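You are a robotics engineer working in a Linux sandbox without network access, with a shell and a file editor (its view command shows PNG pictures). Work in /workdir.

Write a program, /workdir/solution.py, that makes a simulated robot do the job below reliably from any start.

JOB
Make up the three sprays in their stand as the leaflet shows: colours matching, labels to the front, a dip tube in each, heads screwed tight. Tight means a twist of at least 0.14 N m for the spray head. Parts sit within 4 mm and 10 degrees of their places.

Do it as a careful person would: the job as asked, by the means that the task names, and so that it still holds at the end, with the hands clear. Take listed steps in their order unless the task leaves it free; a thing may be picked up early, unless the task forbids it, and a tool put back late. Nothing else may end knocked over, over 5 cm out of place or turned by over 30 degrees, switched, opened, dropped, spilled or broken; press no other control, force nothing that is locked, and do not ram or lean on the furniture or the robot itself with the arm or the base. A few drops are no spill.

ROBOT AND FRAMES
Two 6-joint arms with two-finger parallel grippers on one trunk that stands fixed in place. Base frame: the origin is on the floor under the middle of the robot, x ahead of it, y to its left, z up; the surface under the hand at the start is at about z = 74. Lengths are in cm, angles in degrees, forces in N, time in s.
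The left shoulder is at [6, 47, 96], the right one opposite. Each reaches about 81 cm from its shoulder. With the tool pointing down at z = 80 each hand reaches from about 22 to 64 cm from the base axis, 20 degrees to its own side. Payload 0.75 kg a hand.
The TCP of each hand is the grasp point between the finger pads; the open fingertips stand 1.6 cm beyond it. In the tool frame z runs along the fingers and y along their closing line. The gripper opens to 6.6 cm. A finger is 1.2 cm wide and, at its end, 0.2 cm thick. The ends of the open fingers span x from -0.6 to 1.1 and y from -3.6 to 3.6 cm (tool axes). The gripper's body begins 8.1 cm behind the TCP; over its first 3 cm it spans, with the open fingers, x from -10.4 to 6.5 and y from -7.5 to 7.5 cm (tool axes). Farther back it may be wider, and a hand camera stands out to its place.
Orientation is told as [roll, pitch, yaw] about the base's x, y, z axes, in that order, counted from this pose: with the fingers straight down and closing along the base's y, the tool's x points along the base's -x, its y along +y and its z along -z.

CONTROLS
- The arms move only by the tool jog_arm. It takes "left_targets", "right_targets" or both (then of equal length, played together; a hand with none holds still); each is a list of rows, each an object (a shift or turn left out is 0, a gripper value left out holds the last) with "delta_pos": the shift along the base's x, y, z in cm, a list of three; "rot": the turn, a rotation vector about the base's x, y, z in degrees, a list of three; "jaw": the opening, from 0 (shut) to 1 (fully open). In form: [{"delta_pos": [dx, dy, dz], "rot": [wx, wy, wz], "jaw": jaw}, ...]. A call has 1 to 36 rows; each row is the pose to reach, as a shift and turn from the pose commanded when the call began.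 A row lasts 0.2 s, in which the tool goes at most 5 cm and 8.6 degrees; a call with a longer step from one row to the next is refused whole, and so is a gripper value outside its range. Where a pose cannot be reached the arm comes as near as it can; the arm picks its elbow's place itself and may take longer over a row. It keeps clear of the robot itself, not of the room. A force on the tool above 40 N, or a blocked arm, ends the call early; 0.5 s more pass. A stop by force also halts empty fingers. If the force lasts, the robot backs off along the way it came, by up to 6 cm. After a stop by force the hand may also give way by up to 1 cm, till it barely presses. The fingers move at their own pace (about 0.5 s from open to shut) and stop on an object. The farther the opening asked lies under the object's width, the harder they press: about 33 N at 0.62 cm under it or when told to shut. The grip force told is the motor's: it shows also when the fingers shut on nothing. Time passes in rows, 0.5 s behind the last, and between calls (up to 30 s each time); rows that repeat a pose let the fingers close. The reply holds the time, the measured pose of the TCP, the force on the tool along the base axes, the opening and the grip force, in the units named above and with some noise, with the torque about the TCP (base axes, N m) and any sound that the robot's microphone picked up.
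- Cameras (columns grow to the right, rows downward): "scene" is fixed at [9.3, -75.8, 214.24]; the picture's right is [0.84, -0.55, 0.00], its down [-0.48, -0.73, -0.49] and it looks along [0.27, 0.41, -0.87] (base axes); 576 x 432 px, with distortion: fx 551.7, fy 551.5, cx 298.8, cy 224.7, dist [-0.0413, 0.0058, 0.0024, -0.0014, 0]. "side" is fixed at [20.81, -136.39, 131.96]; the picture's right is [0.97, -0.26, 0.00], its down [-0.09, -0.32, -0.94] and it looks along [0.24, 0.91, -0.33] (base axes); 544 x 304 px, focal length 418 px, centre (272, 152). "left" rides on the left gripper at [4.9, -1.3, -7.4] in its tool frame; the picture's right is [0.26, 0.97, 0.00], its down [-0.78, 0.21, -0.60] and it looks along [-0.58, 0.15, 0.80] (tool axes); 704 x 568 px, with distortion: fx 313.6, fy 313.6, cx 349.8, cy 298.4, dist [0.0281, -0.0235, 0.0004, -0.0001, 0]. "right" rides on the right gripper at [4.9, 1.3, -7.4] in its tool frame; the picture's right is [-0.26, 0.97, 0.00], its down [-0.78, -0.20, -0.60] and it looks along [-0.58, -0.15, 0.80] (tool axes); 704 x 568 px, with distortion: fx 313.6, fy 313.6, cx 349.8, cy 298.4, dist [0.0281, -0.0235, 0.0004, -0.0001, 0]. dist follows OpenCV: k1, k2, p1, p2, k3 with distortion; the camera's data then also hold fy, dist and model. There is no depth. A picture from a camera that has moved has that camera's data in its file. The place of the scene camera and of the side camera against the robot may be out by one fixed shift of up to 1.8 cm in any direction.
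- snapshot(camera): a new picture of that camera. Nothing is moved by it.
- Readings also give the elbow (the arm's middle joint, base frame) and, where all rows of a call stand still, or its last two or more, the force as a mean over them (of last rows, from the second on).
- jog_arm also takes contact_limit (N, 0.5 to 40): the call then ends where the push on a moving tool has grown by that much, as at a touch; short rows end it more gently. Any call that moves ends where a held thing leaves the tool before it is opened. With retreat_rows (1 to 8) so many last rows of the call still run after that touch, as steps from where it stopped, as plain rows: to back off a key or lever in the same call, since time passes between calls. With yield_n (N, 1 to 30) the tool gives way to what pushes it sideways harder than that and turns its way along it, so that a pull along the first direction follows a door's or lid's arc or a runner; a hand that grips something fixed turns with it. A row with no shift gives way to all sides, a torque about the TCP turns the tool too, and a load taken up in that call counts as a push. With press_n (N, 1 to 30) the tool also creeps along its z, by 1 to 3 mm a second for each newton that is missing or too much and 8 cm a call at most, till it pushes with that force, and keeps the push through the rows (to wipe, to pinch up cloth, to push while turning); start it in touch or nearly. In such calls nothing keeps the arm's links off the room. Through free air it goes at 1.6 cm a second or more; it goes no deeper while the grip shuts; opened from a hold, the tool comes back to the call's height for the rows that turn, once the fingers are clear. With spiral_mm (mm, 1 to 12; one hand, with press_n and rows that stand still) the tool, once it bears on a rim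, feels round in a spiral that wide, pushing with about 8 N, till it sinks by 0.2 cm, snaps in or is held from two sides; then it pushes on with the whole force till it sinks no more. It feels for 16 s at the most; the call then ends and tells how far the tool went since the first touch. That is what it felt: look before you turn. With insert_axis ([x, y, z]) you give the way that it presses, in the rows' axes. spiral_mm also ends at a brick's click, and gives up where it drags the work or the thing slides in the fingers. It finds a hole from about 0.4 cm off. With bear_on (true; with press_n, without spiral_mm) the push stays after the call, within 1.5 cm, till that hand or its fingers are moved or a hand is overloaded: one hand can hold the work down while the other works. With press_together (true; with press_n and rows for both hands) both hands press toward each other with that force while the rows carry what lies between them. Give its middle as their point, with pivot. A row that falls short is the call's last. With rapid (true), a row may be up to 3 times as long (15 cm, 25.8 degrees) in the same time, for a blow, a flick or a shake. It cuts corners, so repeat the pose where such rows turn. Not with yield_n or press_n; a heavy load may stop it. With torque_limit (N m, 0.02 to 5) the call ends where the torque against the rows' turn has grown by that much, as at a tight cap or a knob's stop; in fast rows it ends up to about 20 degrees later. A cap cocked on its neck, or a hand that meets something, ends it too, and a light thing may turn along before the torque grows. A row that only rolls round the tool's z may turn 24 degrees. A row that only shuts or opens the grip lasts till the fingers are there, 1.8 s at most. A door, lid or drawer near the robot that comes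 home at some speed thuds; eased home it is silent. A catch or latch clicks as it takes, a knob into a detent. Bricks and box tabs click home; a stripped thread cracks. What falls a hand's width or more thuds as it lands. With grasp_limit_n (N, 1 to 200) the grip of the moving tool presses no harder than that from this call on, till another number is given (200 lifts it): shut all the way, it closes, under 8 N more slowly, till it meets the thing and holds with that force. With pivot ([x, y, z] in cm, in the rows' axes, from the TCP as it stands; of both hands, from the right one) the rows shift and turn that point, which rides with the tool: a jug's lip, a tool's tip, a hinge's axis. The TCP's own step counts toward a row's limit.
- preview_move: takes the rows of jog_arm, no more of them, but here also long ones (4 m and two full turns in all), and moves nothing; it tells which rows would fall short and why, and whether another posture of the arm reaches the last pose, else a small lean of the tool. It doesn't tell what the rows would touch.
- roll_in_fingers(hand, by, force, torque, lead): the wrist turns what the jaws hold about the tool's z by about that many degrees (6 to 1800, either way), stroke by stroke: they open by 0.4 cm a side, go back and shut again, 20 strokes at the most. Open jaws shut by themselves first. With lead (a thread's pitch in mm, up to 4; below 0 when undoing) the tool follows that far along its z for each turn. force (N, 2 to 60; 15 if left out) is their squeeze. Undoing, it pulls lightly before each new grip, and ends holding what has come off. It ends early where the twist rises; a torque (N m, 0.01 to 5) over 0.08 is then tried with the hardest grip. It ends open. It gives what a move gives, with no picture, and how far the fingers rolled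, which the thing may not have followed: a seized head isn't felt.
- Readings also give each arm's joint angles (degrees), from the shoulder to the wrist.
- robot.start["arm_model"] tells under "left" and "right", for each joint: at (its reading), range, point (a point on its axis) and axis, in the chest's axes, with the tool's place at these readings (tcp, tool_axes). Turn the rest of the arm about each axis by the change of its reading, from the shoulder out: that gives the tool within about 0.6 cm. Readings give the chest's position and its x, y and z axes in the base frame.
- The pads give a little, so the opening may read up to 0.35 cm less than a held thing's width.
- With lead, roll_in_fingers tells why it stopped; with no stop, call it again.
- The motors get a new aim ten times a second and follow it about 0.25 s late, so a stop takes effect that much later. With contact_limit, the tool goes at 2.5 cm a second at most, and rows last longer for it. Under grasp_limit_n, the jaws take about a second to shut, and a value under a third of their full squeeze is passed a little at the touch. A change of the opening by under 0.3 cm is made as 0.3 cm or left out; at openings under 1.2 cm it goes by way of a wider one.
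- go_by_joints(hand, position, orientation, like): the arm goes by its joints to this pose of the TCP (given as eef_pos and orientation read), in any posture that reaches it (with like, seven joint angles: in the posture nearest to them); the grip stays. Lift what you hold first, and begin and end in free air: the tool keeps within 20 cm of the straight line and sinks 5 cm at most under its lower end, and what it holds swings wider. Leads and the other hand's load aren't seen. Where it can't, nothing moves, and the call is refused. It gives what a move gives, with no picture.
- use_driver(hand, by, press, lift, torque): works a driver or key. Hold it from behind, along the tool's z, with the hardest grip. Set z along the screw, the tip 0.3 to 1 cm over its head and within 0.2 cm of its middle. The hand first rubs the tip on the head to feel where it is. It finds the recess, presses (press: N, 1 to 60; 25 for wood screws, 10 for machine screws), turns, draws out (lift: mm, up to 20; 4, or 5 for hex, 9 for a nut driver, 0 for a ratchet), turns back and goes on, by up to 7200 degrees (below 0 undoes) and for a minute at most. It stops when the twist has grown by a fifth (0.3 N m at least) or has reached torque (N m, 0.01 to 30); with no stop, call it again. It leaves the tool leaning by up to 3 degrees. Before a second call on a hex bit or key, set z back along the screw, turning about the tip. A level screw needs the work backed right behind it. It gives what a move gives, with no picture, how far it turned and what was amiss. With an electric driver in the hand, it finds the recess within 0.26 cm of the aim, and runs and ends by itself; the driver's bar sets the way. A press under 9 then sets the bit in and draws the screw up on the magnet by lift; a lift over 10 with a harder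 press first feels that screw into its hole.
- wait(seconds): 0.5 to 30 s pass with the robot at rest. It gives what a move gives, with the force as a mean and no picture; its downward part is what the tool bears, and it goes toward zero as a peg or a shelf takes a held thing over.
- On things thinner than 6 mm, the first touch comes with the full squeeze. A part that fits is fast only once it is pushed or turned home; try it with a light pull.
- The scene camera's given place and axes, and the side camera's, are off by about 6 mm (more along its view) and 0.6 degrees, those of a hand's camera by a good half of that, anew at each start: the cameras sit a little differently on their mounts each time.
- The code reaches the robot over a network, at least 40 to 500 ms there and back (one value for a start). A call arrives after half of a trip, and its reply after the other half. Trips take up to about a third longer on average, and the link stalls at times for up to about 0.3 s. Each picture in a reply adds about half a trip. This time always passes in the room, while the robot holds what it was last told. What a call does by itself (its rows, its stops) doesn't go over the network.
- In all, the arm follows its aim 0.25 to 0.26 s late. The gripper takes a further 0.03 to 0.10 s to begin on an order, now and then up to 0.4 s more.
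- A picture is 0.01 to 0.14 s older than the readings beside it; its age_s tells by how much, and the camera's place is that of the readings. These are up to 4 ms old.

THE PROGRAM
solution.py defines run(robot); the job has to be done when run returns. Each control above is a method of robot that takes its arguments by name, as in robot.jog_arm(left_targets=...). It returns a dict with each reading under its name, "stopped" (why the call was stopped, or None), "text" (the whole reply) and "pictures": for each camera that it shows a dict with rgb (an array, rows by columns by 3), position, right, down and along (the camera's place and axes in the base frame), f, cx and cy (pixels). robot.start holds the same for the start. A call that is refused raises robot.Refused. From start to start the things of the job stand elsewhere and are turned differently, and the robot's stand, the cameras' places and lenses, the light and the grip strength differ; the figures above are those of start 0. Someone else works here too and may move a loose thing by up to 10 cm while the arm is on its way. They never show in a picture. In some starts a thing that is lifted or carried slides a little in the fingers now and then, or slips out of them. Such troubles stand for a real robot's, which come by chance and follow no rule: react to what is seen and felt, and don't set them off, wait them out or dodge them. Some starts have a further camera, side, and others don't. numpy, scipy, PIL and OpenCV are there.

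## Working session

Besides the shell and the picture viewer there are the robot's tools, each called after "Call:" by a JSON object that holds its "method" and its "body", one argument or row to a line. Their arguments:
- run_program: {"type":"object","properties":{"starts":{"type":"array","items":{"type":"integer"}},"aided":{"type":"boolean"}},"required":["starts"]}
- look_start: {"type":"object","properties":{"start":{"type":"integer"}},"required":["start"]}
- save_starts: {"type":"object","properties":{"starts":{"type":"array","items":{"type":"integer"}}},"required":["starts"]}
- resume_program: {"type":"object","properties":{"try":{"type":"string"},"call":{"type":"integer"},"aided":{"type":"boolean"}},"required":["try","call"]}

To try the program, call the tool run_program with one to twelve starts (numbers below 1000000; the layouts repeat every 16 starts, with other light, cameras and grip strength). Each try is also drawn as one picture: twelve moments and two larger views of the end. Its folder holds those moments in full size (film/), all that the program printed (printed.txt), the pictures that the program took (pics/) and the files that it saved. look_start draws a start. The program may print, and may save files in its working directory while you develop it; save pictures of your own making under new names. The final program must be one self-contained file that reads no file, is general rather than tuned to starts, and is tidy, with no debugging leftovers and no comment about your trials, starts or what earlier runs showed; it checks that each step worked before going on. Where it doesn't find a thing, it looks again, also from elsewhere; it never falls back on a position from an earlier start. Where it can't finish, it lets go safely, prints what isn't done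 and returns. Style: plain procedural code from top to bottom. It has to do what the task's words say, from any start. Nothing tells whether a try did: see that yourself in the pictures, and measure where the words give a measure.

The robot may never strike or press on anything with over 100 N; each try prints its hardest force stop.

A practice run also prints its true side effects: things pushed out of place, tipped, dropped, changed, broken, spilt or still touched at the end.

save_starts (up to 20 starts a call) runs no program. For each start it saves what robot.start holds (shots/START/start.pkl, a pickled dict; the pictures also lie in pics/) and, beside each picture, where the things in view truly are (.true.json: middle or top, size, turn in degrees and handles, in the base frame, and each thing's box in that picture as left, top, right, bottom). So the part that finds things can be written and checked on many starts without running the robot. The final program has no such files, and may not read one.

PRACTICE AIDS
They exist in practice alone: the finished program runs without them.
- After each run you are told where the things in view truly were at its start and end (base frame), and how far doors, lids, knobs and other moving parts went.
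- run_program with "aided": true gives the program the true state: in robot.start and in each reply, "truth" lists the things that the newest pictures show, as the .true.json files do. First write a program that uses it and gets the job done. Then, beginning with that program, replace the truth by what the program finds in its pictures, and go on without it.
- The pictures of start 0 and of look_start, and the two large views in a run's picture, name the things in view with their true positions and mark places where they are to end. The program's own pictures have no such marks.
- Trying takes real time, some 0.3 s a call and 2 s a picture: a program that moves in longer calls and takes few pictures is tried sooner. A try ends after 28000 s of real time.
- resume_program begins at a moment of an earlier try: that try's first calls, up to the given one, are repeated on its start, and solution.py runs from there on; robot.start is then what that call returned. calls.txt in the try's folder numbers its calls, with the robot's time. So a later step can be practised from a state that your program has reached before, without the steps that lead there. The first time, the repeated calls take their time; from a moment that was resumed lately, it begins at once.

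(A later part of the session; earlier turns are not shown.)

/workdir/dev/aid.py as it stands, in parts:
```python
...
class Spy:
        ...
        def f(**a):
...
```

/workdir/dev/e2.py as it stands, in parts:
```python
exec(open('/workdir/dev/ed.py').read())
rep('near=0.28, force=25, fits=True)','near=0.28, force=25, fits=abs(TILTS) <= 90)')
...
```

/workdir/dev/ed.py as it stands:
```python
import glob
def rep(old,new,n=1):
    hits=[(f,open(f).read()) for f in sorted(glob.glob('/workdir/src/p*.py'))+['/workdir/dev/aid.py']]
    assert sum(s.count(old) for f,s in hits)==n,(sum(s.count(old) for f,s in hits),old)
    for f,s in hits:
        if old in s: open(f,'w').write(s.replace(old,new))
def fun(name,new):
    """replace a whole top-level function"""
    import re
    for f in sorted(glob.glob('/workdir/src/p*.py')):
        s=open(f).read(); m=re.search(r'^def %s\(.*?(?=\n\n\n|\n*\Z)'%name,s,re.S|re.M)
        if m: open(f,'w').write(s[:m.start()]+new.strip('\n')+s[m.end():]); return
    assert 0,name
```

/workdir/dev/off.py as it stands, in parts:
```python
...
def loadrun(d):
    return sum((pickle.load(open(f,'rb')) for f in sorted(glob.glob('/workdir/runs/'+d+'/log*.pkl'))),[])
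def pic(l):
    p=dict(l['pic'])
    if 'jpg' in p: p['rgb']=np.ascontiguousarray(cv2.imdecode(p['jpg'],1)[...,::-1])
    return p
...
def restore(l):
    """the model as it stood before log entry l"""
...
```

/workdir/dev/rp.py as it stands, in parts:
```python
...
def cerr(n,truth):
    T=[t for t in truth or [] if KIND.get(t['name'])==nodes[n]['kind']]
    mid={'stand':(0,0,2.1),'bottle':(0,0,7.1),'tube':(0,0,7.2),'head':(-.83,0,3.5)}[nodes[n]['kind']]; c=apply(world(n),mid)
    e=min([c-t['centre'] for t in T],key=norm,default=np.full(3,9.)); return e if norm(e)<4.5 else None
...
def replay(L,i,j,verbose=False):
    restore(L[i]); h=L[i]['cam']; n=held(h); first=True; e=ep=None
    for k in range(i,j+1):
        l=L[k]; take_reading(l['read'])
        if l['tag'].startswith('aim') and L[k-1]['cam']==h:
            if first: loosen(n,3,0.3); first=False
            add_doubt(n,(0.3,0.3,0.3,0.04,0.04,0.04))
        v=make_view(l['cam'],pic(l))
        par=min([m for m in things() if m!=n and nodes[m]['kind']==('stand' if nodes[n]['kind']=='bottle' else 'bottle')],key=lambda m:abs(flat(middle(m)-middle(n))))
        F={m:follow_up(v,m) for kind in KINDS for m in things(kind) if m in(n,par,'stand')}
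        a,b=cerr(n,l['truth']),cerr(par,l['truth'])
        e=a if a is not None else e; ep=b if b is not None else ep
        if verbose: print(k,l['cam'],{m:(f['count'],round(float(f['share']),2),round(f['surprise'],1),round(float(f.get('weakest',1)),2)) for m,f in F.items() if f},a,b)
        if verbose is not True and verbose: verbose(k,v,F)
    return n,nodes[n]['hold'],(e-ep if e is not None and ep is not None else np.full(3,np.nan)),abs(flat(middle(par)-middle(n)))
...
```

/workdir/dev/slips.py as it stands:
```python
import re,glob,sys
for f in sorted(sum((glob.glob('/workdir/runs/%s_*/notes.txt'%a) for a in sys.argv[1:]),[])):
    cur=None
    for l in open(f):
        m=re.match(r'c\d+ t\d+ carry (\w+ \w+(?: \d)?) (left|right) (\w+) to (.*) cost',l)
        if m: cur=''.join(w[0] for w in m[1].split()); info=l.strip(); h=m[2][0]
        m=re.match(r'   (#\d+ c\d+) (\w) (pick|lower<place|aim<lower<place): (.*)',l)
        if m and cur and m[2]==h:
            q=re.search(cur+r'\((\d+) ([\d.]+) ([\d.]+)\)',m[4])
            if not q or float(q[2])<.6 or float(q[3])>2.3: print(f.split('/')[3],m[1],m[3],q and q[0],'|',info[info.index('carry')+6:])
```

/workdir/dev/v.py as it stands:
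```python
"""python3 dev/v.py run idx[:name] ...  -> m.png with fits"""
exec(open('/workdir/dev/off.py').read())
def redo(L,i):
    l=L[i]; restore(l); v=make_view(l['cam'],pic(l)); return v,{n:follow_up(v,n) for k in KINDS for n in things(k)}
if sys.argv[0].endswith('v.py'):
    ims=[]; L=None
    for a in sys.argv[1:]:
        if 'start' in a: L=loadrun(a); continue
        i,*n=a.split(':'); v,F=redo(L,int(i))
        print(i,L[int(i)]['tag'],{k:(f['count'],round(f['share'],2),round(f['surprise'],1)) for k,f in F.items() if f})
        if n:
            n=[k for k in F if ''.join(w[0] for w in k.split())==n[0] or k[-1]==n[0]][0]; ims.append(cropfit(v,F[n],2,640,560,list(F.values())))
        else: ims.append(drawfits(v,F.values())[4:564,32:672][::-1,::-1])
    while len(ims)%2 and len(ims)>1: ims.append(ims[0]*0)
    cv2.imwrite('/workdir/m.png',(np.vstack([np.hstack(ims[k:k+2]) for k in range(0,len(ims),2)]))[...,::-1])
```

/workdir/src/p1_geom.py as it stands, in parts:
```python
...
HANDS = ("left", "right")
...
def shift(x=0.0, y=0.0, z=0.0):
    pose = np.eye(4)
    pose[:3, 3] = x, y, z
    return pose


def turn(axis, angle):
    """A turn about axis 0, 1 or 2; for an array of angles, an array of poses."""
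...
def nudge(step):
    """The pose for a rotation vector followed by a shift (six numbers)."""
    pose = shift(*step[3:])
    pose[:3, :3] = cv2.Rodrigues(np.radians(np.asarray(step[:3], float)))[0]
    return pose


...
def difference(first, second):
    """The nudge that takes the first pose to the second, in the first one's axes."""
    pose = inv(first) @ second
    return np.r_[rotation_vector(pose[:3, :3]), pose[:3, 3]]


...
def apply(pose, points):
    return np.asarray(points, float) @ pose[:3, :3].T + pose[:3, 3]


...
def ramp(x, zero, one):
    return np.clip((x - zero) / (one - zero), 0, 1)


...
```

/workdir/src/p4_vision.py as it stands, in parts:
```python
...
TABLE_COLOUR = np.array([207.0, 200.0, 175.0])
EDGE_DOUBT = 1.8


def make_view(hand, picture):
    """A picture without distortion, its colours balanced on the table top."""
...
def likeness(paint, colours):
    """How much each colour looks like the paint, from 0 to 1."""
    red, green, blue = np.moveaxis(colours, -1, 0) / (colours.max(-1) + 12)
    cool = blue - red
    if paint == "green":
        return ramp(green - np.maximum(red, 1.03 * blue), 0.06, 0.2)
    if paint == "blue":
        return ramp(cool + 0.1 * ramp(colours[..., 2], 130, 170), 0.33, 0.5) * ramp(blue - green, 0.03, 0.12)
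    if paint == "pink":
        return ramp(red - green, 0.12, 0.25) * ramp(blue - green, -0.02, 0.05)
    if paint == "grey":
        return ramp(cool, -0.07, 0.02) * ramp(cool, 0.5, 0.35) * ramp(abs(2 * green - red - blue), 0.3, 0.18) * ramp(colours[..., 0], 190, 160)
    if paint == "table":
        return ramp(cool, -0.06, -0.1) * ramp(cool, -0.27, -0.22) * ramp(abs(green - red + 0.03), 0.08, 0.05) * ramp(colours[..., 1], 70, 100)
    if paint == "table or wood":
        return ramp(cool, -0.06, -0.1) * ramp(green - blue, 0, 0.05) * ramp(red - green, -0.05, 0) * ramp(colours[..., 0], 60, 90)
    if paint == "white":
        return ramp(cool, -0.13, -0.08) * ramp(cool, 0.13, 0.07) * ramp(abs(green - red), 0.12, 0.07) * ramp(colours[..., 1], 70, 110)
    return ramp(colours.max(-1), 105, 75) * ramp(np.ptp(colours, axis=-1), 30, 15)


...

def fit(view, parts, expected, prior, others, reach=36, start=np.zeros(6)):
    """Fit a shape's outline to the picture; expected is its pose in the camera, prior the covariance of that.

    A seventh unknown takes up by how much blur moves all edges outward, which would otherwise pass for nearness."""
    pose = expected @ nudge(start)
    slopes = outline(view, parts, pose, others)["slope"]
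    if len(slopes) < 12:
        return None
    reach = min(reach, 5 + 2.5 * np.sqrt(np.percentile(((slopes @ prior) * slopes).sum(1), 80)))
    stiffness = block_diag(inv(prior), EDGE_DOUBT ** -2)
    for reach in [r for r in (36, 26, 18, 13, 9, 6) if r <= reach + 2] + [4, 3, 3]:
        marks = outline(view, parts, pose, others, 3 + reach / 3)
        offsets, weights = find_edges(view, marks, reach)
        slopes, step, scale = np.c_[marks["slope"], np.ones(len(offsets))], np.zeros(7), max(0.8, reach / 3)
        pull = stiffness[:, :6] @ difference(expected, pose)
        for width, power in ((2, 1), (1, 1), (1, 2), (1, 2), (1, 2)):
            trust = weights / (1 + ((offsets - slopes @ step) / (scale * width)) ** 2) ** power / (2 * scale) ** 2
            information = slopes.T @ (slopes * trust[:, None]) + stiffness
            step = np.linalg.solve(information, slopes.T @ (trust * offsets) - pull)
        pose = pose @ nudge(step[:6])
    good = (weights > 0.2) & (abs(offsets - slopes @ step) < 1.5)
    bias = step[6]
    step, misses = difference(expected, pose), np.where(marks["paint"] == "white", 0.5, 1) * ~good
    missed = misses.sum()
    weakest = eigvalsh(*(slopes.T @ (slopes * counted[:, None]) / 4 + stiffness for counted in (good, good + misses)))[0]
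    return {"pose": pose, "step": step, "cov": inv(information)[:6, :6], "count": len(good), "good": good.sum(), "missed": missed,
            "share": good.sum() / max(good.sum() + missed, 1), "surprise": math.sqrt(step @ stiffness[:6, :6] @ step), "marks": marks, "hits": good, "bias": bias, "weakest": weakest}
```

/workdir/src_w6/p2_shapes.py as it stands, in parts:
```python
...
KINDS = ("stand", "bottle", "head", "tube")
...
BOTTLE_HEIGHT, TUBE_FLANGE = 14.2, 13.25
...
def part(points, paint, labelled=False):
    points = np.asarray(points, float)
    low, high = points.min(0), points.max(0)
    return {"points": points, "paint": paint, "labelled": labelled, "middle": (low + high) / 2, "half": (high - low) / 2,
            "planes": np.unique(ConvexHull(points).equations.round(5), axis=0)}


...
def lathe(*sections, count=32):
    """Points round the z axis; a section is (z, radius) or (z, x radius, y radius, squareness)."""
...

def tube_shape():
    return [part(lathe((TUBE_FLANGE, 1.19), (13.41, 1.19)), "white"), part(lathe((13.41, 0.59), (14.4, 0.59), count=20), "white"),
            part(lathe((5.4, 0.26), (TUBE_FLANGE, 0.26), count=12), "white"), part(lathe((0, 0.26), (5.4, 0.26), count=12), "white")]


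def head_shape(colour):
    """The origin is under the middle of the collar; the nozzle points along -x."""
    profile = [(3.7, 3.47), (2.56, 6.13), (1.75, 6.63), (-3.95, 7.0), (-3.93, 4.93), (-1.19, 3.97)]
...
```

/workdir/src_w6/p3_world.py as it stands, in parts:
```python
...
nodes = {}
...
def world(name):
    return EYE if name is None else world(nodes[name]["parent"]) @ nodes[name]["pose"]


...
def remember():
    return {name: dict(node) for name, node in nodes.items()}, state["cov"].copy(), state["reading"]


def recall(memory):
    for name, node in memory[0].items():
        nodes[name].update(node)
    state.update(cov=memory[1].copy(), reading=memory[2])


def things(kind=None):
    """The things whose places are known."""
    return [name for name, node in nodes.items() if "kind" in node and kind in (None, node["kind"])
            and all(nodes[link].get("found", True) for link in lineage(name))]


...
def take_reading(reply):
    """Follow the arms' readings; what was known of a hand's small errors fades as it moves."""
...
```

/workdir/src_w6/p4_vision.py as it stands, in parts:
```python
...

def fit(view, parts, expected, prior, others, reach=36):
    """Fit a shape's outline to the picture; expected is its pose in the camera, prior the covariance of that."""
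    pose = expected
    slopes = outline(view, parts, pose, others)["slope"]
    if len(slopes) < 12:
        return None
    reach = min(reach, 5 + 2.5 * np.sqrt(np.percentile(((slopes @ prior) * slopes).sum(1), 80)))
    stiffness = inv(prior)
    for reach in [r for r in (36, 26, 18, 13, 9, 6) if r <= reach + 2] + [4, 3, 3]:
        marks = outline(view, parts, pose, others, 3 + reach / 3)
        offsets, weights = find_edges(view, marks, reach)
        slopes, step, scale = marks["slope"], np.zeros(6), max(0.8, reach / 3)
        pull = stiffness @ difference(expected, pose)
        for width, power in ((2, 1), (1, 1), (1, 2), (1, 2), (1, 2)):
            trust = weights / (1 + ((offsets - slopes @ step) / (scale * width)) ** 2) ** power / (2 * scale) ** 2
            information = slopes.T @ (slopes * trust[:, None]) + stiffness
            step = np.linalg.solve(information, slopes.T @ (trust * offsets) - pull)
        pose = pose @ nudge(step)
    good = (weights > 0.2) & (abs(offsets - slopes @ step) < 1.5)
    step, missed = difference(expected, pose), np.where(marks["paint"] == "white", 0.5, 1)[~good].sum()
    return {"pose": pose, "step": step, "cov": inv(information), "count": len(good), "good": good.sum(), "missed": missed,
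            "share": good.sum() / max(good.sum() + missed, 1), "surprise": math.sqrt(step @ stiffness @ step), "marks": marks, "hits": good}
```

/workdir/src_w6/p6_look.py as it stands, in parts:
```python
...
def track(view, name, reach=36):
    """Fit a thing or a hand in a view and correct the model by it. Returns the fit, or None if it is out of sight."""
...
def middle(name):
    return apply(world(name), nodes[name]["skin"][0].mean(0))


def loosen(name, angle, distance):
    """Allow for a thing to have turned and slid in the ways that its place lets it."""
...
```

```bash
cd /workdir && cat > /tmp/e.py <<'E'
exec(open('/workdir/dev/ed.py').read())
fun('follow_up','''
def slips(name):
    """Poses that a thing may have got to unnoticed: a held one swings in the fingers, the stand slides along itself."""
    pose = nodes[name]["pose"]
    if nodes[name]["parent"] in HANDS:
        return shift(z=1) @ turn(1, np.array([0, 12, -12, 25, -25, 40, -40])) @ shift(z=-1) @ pose
    return [pose @ shift(x) for x in ((0, 2, -2, 4, -4) if name == "stand" else [0])]


def follow_up(view, name):
    """Track a thing; if its outline is not all there, see whether it fits much better a little farther off."""
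    before = remember()
    first = best = track(view, name)
    if not first or first["sound"] and first["weakest"] > 0.15:
        return first
    after, quality = remember(), max(0.9, first["share"] + first["weakest"] / 2 + 0.25)
    for pose in slips_at(before, name):
        recall(before)
        nodes[name]["pose"] = pose
        loosen(name, 10, 1)
        result = track(view, name)
        if result and result["sound"] and result["good"] > max(25, first["good"]) and result["share"] + result["weakest"] / 2 > quality:
            best, after, quality = result, remember(), result["share"] + result["weakest"] / 2
    recall(after)
    return best
'''.replace('''    before = remember()
''','''    before, poses = remember(), slips(name)
''').replace('slips_at(before, name)','poses'))
rep(", reach=36, start=np.zeros(6)):",", reach=36):")
rep("pose = expected @ nudge(start)","pose = expected")
E
python3 /tmp/e.py; cat > dev/fu.py <<'E'
"""where follow_up accepts a farther fit"""
exec(open('/workdir/dev/off.py').read())
sys.argv[0]='x'; exec(open('/workdir/dev/rp.py').read().split('\n',2)[2])
for r in sys.argv[1:]:
    L=loadrun(r); t0=time.process_time()
    for i,l in enumerate(L[:-1]):
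        if i<8 or l['tag'].startswith('survey'): continue
        restore(l); v=make_view(l['cam'],pic(l))
        for k in KINDS:
            for n in things(k):
                m=remember(); f=track(v,n); e=cerr(n,l['truth']); W=world(n); recall(m); g=follow_up(v,n)
                if f and g['share']!=f['share']:
                    e2=cerr(n,l['truth']); print(r[9:],i,l['cam'][0],n,nodes[n]['parent'],'d%.0f'%norm(middle(n)-world(v['camera'])[:3,3]),*['(%d %.2f %.2f)'%(q['count'],q['share'],q['weakest']) for q in(f,g)],*['-' if q is None else '%.1f'%norm(q) for q in(e,e2)],'%.0f'%norm(difference(W,world(n))[:3]))
    print(r,'cpu',time.process_time()-t0)
E
export OMP_NUM_THREADS=1; python3 dev/fu.py 021_start6{0,2,3,8} >/tmp/o1 & python3 dev/fu.py 021_start{73,74,85,89} > /tmp/o2; wait; cat /tmp/o1 /tmp/o2 | awk '!($1==62 && $4=="stand" && ++n>6)' | head -120
```

```text
60 62 l green bottle left d17 (50 0.50 0.05) (31 1.00 1.00) 0.5 0.8 4
60 68 l green bottle left d18 (49 0.41 0.01) (27 1.00 1.00) 0.5 0.9 1
60 80 r blue bottle left d25 (89 0.46 0.08) (91 0.99 0.93) 0.8 0.6 2
021_start60 cpu 83.67444187
62 24 r stand None d26 (419 0.50 0.01) (429 0.88 0.30) 2.4 0.5 0
62 26 r stand None d26 (417 0.44 0.01) (429 0.86 0.30) 2.4 0.5 0
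62 26 r pink bottle left d33 (80 0.51 0.09) (78 1.00 1.00) 1.1 0.6 2
62 28 r stand None d26 (418 0.46 0.01) (429 0.89 0.31) 2.4 0.5 0
62 28 r pink bottle left d34 (73 0.60 0.09) (78 1.00 1.00) 0.9 0.5 2
62 31 r stand None d27 (197 0.94 0.06) (187 0.99 0.79) 2.4 0.5 0
62 33 r stand None d23 (158 0.65 0.07) (158 0.82 0.26) 2.3 0.5 0
62 34 r stand None d27 (211 0.68 0.06) (215 0.87 0.63) 2.3 0.5 0
62 111 r pink bottle right d16 (76 0.63 0.09) (82 0.85 0.35) 0.4 0.7 4
62 113 r pink bottle right d16 (93 0.65 0.09) (82 0.84 0.35) 0.5 0.7 2
62 117 r pink bottle right d17 (91 0.64 0.11) (83 0.84 0.24) 0.5 0.8 1
62 139 l blue bottle left d17 (50 0.68 0.10) (44 0.98 0.84) 0.7 0.9 2
62 150 r blue bottle left d24 (96 0.84 0.14) (98 0.96 0.61) 1.0 0.5 5
62 151 l blue bottle left d18 (38 0.61 0.03) (30 0.90 0.11) 1.3 1.3 8
62 153 l blue bottle left d18 (37 0.65 0.06) (30 0.97 0.75) 1.3 1.1 7
62 155 l blue bottle left d18 (39 0.59 0.05) (30 0.97 0.75) 1.4 1.2 7
021_start62 cpu 112.255925909
63 184 l dip tube 1 left d14 (87 0.68 0.12) (70 0.96 0.26) 0.6 0.8 9
63 210 l dip tube 2 left d15 (47 0.68 0.07) (28 0.96 0.92) 0.7 1.7 12
021_start63 cpu 120.15574142399998
68 77 l pink bottle left d16 (65 0.57 0.11) (49 0.82 0.17) 1.2 1.6 2
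68 108 l dip tube 1 left d13 (144 0.69 0.01) (115 0.87 0.44) 0.7 2.3 9
021_start68 cpu 76.480849008
73 20 r blue bottle right d15 (104 0.55 0.13) (81 0.80 0.25) 0.3 0.5 5
73 53 r blue bottle right d16 (71 0.59 0.06) (60 0.92 0.31) 0.4 0.9 6
73 55 r blue bottle right d16 (77 0.57 0.04) (59 0.95 0.67) 0.3 0.8 2
73 57 r blue bottle right d16 (76 0.55 0.05) (61 0.92 0.53) 0.4 0.6 2
73 59 r blue bottle right d16 (76 0.55 0.05) (61 0.87 0.48) 0.4 0.7 2
73 65 l green bottle left d17 (33 0.48 0.05) (27 1.00 1.00) 0.2 0.4 0
73 77 r dip tube 1 None d26 (64 0.80 0.14) (63 0.96 0.88) 0.9 0.4 2
73 80 l green bottle right d27 (69 0.52 0.07) (64 0.94 0.82) 0.7 0.4 4
73 82 l green bottle right d27 (68 0.54 0.08) (66 0.98 0.95) 0.7 0.6 7
73 84 l green bottle right d27 (69 0.58 0.12) (65 0.98 0.95) 0.7 0.4 4
73 85 r green bottle right d16 (74 0.62 0.14) (60 0.90 0.53) 0.3 0.6 4
73 103 r dip tube 2 None d34 (52 0.42 0.07) (47 0.96 0.47) 1.0 0.5 1
73 106 l pink bottle right d27 (45 0.53 0.09) (45 1.00 1.00) 0.7 0.3 2
73 108 l pink bottle right d27 (47 0.53 0.09) (44 1.00 1.00) 0.7 0.3 4
73 110 l pink bottle right d28 (35 0.60 0.10) (30 0.90 0.23) 0.7 0.4 7
73 113 l dip tube 1 None d20 (52 0.07 0.05) (59 0.84 0.50) 0.8 0.2 1
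73 147 l dip tube 2 left d14 (43 0.75 0.14) (29 0.98 0.94) 1.2 0.7 7
73 149 l dip tube 2 left d14 (41 0.78 0.14) (29 0.98 0.93) 1.3 0.8 7
021_start73 cpu 70.383376232
74 115 l blue bottle left d17 (66 0.68 0.07) (54 0.85 0.30) 0.5 1.9 11
74 117 l blue bottle left d17 (66 0.65 0.09) (54 0.85 0.44) 0.5 1.8 10
74 119 l blue bottle left d17 (61 0.74 0.13) (51 0.98 0.81) 0.5 0.8 4
021_start74 cpu 71.778032516
85 55 r blue bottle left d29 (49 0.59 0.04) (43 0.98 0.35) 0.8 1.3 11
85 73 l blue bottle left d17 (39 0.59 0.14) (30 0.93 0.22) 0.5 0.7 1
85 95 l dip tube 2 left d15 (41 0.78 0.07) (30 1.00 1.00) 0.5 1.0 7
85 172 r green head right d11 (159 0.68 0.13) (152 0.84 0.58) 0.7 0.4 1
85 193 r blue head right d11 (150 0.69 0.12) (146 0.83 0.51) 0.7 0.5 0
021_start85 cpu 75.055062781
89 56 r blue bottle right d17 (75 0.65 0.13) (65 0.86 0.48) 0.3 0.5 3
89 127 l dip tube 1 None d24 (40 0.62 0.10) (44 0.89 0.64) 0.2 0.3 0
89 157 l dip tube 1 left d13 (103 0.51 0.04) (154 0.77 0.31) 3.1 0.9 24
89 174 l dip tube 1 left d12 (68 0.69 0.13) (114 0.87 0.37) 3.1 1.3 14
89 176 l dip tube 1 left d12 (81 0.62 0.07) (114 0.92 0.07) 3.0 1.3 34
89 177 r dip tube 1 left d20 (189 0.18 0.01) (151 0.73 0.39) 3.0 0.2 15
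89 178 l dip tube 1 left d12 (80 0.62 0.08) (112 0.92 0.08) 3.0 1.5 35
89 180 l dip tube 1 left d12 (79 0.67 0.13) (127 0.85 0.40) 3.0 1.3 18
89 183 r dip tube 1 left d20 (193 0.05 0.01) (154 0.73 0.37) 2.9 0.2 15
89 184 l dip tube 1 left d12 (83 0.57 0.07) (111 0.91 0.08) 2.9 1.3 34
021_start89 cpu 76.68380076999998
```

```bash
cd /workdir && cat > /tmp/e.py <<'E'
exec(open('/workdir/dev/ed.py').read())
rep('result["good"] > max(25, first["good"]) and','result["good"] > 1.2 * first["good"] + 15 and')
E
python3 /tmp/e.py; python3 dev/v.py 021_start89 177:1 021_start73 146:2 021_start63 67:1 021_start69 89:1
```

```text
177 aim<lower<place {'stand': (64, np.float64(0.95), 0.4), 'blue bottle': (18, np.float64(1.0), 0.1), 'green bottle': (63, np.float64(0.97), 0.4), 'pink bottle': (63, np.float64(0.83), 0.2), 'dip tube 1': (151, np.float64(0.73), 1.8), 'dip tube 2': (31, np.float64(0.97), 0.6)}
146 aim<lower<place {'stand': (105, np.float64(0.92), 0.5), 'green bottle': (58, np.float64(1.0), 0.3), 'pink bottle': (82, np.float64(0.8), 0.3), 'dip tube 1': (33, np.float64(0.6), 0.2), 'dip tube 2': (87, np.float64(0.59), 0.9)}
67 aim<lower<place {'stand': (73, np.float64(0.68), 0.4), 'blue bottle': (54, np.float64(0.96), 0.2), 'green bottle': (80, np.float64(0.99), 0.7), 'pink bottle': (19, np.float64(1.0), 0.1), 'dip tube 3': (195, np.float64(0.27), 1.7)}Traceback (most recent call last):
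  File "/workdir/dev/v.py", line 12, in <module>
    n=[k for k in F if ''.join(w[0] for w in k.split())==n[0] or k[-1]==n[0]][0]; ims.append(cropfit(v,F[n],2,640,560,list(F.values())))
                                                                                             ~~~~~~~^^^^^^^^^^^^^^^^^^^^^^^^^^^^^^^^^^^
  File "<string>", line 46, in cropfit
TypeError: 'NoneType' object is not subscriptable
```

View /workdir/m.png

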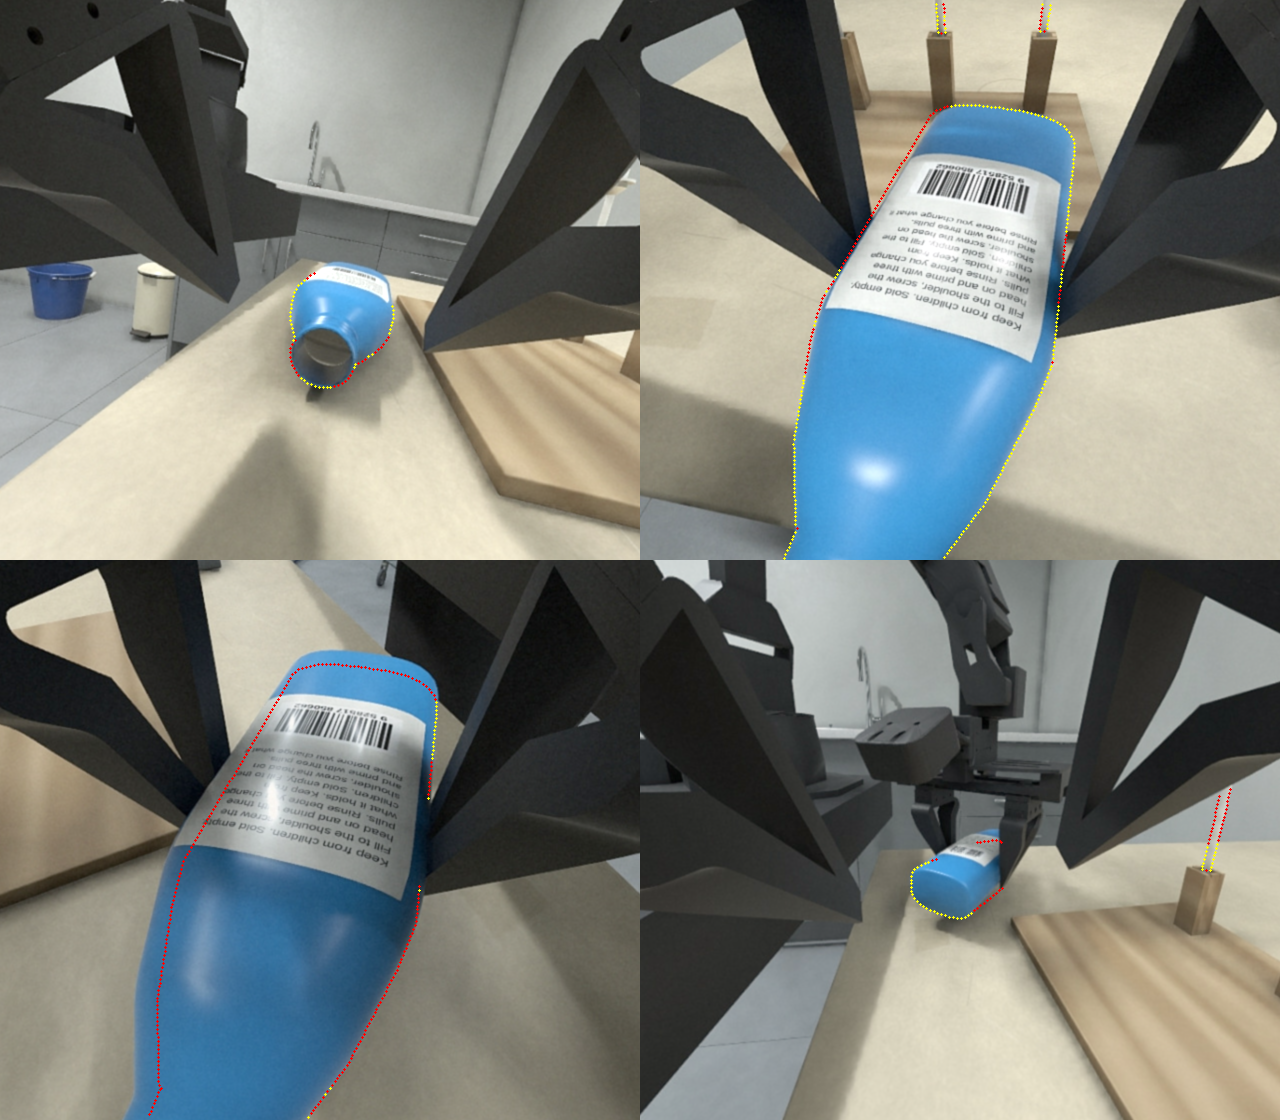

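```bash
cd /workdir && python3 dev/v.py 021_start89 177:1 021_start73 146:2 021_start63 67:3 68:3
```

```text
177 aim<lower<place {'stand': (64, np.float64(0.95), 0.4), 'blue bottle': (18, np.float64(1.0), 0.1), 'green bottle': (63, np.float64(0.97), 0.4), 'pink bottle': (63, np.float64(0.83), 0.2), 'dip tube 1': (151, np.float64(0.73), 1.8), 'dip tube 2': (31, np.float64(0.97), 0.6)}
146 aim<lower<place {'stand': (105, np.float64(0.92), 0.5), 'green bottle': (58, np.float64(1.0), 0.3), 'pink bottle': (82, np.float64(0.8), 0.3), 'dip tube 1': (33, np.float64(0.6), 0.2), 'dip tube 2': (87, np.float64(0.59), 0.9)}
67 aim<lower<place {'stand': (73, np.float64(0.68), 0.4), 'blue bottle': (54, np.float64(0.96), 0.2), 'green bottle': (80, np.float64(0.99), 0.7), 'pink bottle': (19, np.float64(1.0), 0.1), 'dip tube 3': (195, np.float64(0.27), 1.7)}
68 aim<lower<place {'stand': (196, np.float64(0.5), 1.0), 'blue bottle': (27, np.float64(1.0), 0.4), 'green bottle': (30, np.float64(1.0), 0.4), 'dip tube 3': (94, np.float64(0.87), 0.2)}
```

View /workdir/m.png

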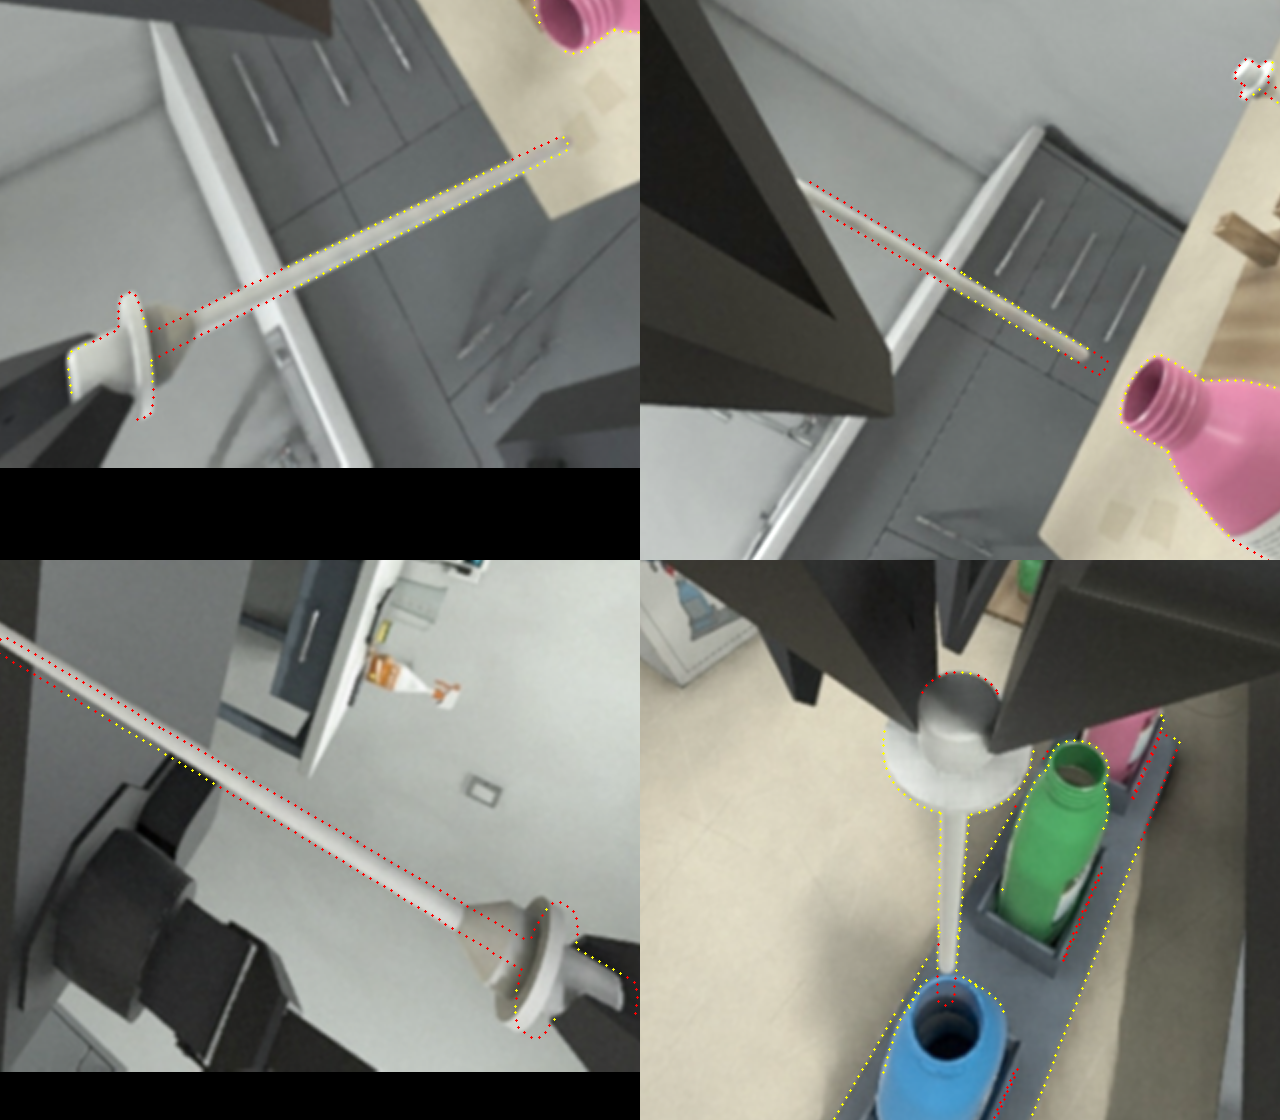

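```bash
cd /workdir && cat > /tmp/e.py <<'E'
exec(open('/workdir/dev/ed.py').read())
fun('tube_shape','''
def tube_shape():
    """The origin is at the lower tip. The parts are the flange, the plug on it, the cone under it and the stem in two lengths."""
    return [part(lathe((TUBE_FLANGE, 1.19), (13.41, 1.19)), "white"), part(lathe((13.41, 0.59), (14.4, 0.59), count=20), "white"),
            part(lathe((12.1, 0.3), (12.8, 0.75), (TUBE_FLANGE, 0.75), count=12), None),
            part(lathe((5.4, 0.26), (12.1, 0.26), count=12), "white"), part(lathe((0, 0.26), (5.4, 0.26), count=12), "white")]
''')
rep('''        if paint == "white":
            like = np.interp(level''','''        if paint == "white":
            shades = colours[chosen].max(-1) + 1
            level -= DK[0] * ramp(shades / np.where(level > -40, shades, 1).max(1, keepdims=True), *DK[1:])
            like = np.interp(level''')
rep("EDGE_DOUBT = 1.8\n","EDGE_DOUBT = 1.8\nDK = (50, 0.85, 0.6)\n")
E
python3 /tmp/e.py; cat > dev/ws.py <<'E'
"""shares of tube fits"""
exec(open('/workdir/dev/off.py').read())
import collections
sys.argv[0]='x'; exec(open('/workdir/dev/rp.py').read().split('\n',2)[2])
B=collections.defaultdict(list); V=[(0,.85,.6),(50,.85,.6),(50,.75,.5),(30,.9,.6),(50,.9,.7)]
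for r in sys.argv[1:]:
    L=loadrun(r)
    for i,l in enumerate(L[:-1]):
        if not l['tag'].startswith(('aim','pick')): continue
        restore(L[i+1]); take_reading(l['read'])
        T=[n for n in things('tube') if min(norm(apply(world(n),(0,0,14))-world(h)[:3,3]) for h in HANDS)<8]
        if not T: continue
        v=make_view(l['cam'],pic(l)); n=T[0]; loosen(n,2,.2); m=remember()
        for DK in V:
            f=track(v,n); p=nodes[n]['parent']
            if f: B['own' if p==l['cam'] else 'obs' if p in HANDS else 'free',DK].append((f['share'],f['bias']))
            recall(m)
for k in sorted(B): b=np.array(B[k]); print(k,len(b),np.percentile(b[:,0],[0,3,10,30,50]),'%.2f'%(b[:,0]>.55).mean(),np.percentile(b[:,1],[3,50,97]))
E
export OMP_NUM_THREADS=1; python3 dev/ws.py 021_start6{0,2,3,8,9} >/tmp/o1 & python3 dev/ws.py 021_start{61,70,73,74,85,89} > /tmp/o2; wait; cat /tmp/o1 /tmp/o2
```

```text
('free', (0, 0.85, 0.6)) 82 [0.55 0.63 0.8  0.89 0.95] 1.00 [-0.61  0.07  0.69]
('free', (30, 0.9, 0.6)) 82 [0.58 0.73 0.81 0.9  0.96] 1.00 [-0.84  0.06  0.71]
('free', (50, 0.75, 0.5)) 82 [0.58 0.65 0.79 0.88 0.96] 1.00 [-0.6   0.09  0.68]
('free', (50, 0.85, 0.6)) 82 [0.6  0.7  0.79 0.89 0.96] 1.00 [-0.85  0.07  0.76]
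('free', (50, 0.9, 0.7)) 82 [0.62 0.73 0.77 0.89 0.95] 1.00 [-0.95  0.04  0.63]
('obs', (0, 0.85, 0.6)) 78 [0.   0.03 0.16 0.41 0.47] 0.28 [-0.09  0.63  1.04]
('obs', (30, 0.9, 0.6)) 78 [0.   0.13 0.27 0.59 0.76] 0.74 [-0.2   0.25  0.79]
('obs', (50, 0.75, 0.5)) 78 [0.   0.03 0.14 0.6  0.69] 0.74 [-0.13  0.41  0.93]
('obs', (50, 0.85, 0.6)) 78 [0.   0.15 0.54 0.7  0.89] 0.90 [-0.56  0.02  0.76]
('obs', (50, 0.9, 0.7)) 78 [0.   0.15 0.58 0.89 0.9 ] 0.90 [-1.05 -0.82  0.74]
('own', (0, 0.85, 0.6)) 121 [0.38 0.76 0.81 0.87 0.93] 0.98 [-0.7   0.11  0.85]
('own', (30, 0.9, 0.6)) 121 [0.38 0.73 0.82 0.87 0.95] 0.98 [-0.77  0.05  0.83]
('own', (50, 0.75, 0.5)) 121 [0.38 0.75 0.82 0.87 0.95] 0.98 [-0.82  0.07  0.81]
('own', (50, 0.85, 0.6)) 121 [0.4  0.75 0.83 0.86 0.94] 0.98 [-1.03  0.04  0.76]
('own', (50, 0.9, 0.7)) 121 [0.38 0.71 0.81 0.85 0.92] 0.98 [-1.31  0.03  0.69]
('free', (0, 0.85, 0.6)) 75 [0.69 0.77 0.8  0.9  0.96] 1.00 [-0.82  0.04  0.55]
('free', (30, 0.9, 0.6)) 75 [0.73 0.75 0.83 0.91 0.97] 1.00 [-1.09 -0.01  0.5 ]
('free', (50, 0.75, 0.5)) 75 [0.69 0.75 0.82 0.91 0.97] 1.00 [-0.88  0.03  0.57]
('free', (50, 0.85, 0.6)) 75 [0.76 0.78 0.84 0.91 0.97] 1.00 [-1.06  0.03  0.54]
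('free', (50, 0.9, 0.7)) 75 [0.79 0.81 0.85 0.91 0.97] 1.00 [-1.23 -0.03  0.52]
('obs', (0, 0.85, 0.6)) 73 [0.   0.04 0.08 0.25 0.56] 0.51 [-0.06  0.71  1.37]
('obs', (30, 0.9, 0.6)) 73 [0.   0.05 0.11 0.36 0.61] 0.56 [-0.31  0.39  0.83]
('obs', (50, 0.75, 0.5)) 73 [0.   0.04 0.09 0.32 0.61] 0.55 [-0.09  0.44  0.85]
('obs', (50, 0.85, 0.6)) 73 [0.   0.04 0.13 0.38 0.63] 0.56 [-0.33  0.26  0.69]
('obs', (50, 0.9, 0.7)) 73 [0.   0.08 0.15 0.47 0.73] 0.66 [-2.08  0.02  0.67]
('own', (0, 0.85, 0.6)) 123 [0.63 0.68 0.75 0.91 0.95] 1.00 [-0.43  0.27  2.22]
('own', (30, 0.9, 0.6)) 123 [0.45 0.68 0.75 0.91 0.96] 0.99 [-0.8   0.22  2.08]
('own', (50, 0.75, 0.5)) 123 [0.35 0.67 0.75 0.91 0.96] 0.99 [-0.59  0.23  2.03]
('own', (50, 0.85, 0.6)) 123 [0.45 0.67 0.74 0.91 0.97] 0.99 [-0.88  0.18  1.95]
('own', (50, 0.9, 0.7)) 123 [0.37 0.65 0.71 0.9  0.96] 0.98 [-1.08  0.15  1.82]
```

```bash
cd /workdir && grep -h -o 'STOP.\{0,60\}' runs/0{15,16,17,18,19,20,21}_*/notes.txt | sed 's/[0-9.]\+/N/g' | sort | uniq -c | sort -rn | head; grep -i 'left the\|leaves\|thud' runs/*/notes.txt | cut -c1-220; python3 dev/slips.py 017 021 | awk '{print $1}' | uniq -c; grep -h 'lowered' runs/0{17,21}_*/notes.txt | sed 's/.*lowered //; s/[][]/ /g' | python3 -c "
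import sys,numpy as np,collections
np.set_printoptions(precision=2,suppress=True)
D=collections.defaultdict(list)
for l in sys.stdin:
    w=l.split(); D[w[1]].append([float(x) for x in w[-6:]])
for k,v in D.items():
    v=np.array(v); print(k,len(v),np.percentile(np.hypot(v[:,0],v[:,1]),[50,90,97,100]),np.percentile(np.hypot(v[:,3],v[:,4]),[50,90,97,100]),np.percentile(v[:,5],[0,5,50,95,100]))
"
```

```text
     36 STOP stopped in row N (right hand): the torque grew by the amou
     30 STOP stopped in row N (right hand): the arm was blocked; the co
     24 STOP stopped in row N (right hand): the torque grew by the amoun
      4 STOP stopped in row N (left hand): the held thing left the tool;
      1 STOP stopped in row N (right hand): the arm was blocked; the com
      1 STOP stopped in row N (left hand): the torque grew by the amount
      1 STOP stopped in row N (left hand): the torque grew by the amoun
      1 STOP stopped in row N (left hand): the force on the tool passed 
      1 STOP stopped in row N (left hand): the arm was blocked; the com
runs/017_start56/notes.txt:c340 t551 STOP stopped in row 1 (left hand): the held thing left the tool; the commanded pose is now the measured one
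runs/021_start67/notes.txt:c186 t318 STOP stopped in row 9 (left hand): the held thing left the tool; the commanded pose is now the measured one
runs/021_start70/notes.txt:c342 t581 STOP stopped in row 3 (left hand): the held thing left the tool; the commanded pose is now the measured one
runs/021_start89/notes.txt:c710 t1120 STOP stopped in row 9 (left hand): the held thing left the tool; the commanded pose is now the measured one
runs/021_start89/notes.txt:c710 t1120 SOUND heard: thud, thud, thud
      1 017_start48
      1 017_start49
      2 017_start50
      3 017_start51
      2 017_start52
      2 017_start54
      2 017_start55
      1 017_start56
      2 017_start57
      3 017_start58
     15 021_start60
      7 021_start61
      6 021_start62
      7 021_start63
      8 021_start68
      7 021_start69
      4 021_start70
      9 021_start73
     11 021_start74
     14 021_start85
     13 021_start89
bottle 121 [0.42 1.11 1.88 3.55] [0.19 0.4  0.48 0.56] [-0.65 -0.5  -0.17  0.02  0.37]
tube 105 [0.35 0.71 0.86 1.09] [0.17 0.34 0.41 0.47] [-0.4  -0.31 -0.06  0.06  0.39]
head 65 [0.49 1.02 1.33 1.88] [0.15 0.25 0.31 0.49] [-0.04  0.03  0.07  0.44  0.85]grep: runs/015_*/notes.txt: No such file or directory
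grep: runs/018_*/notes.txt: No such file or directory
grep: runs/019_*/notes.txt: No such file or directory
```

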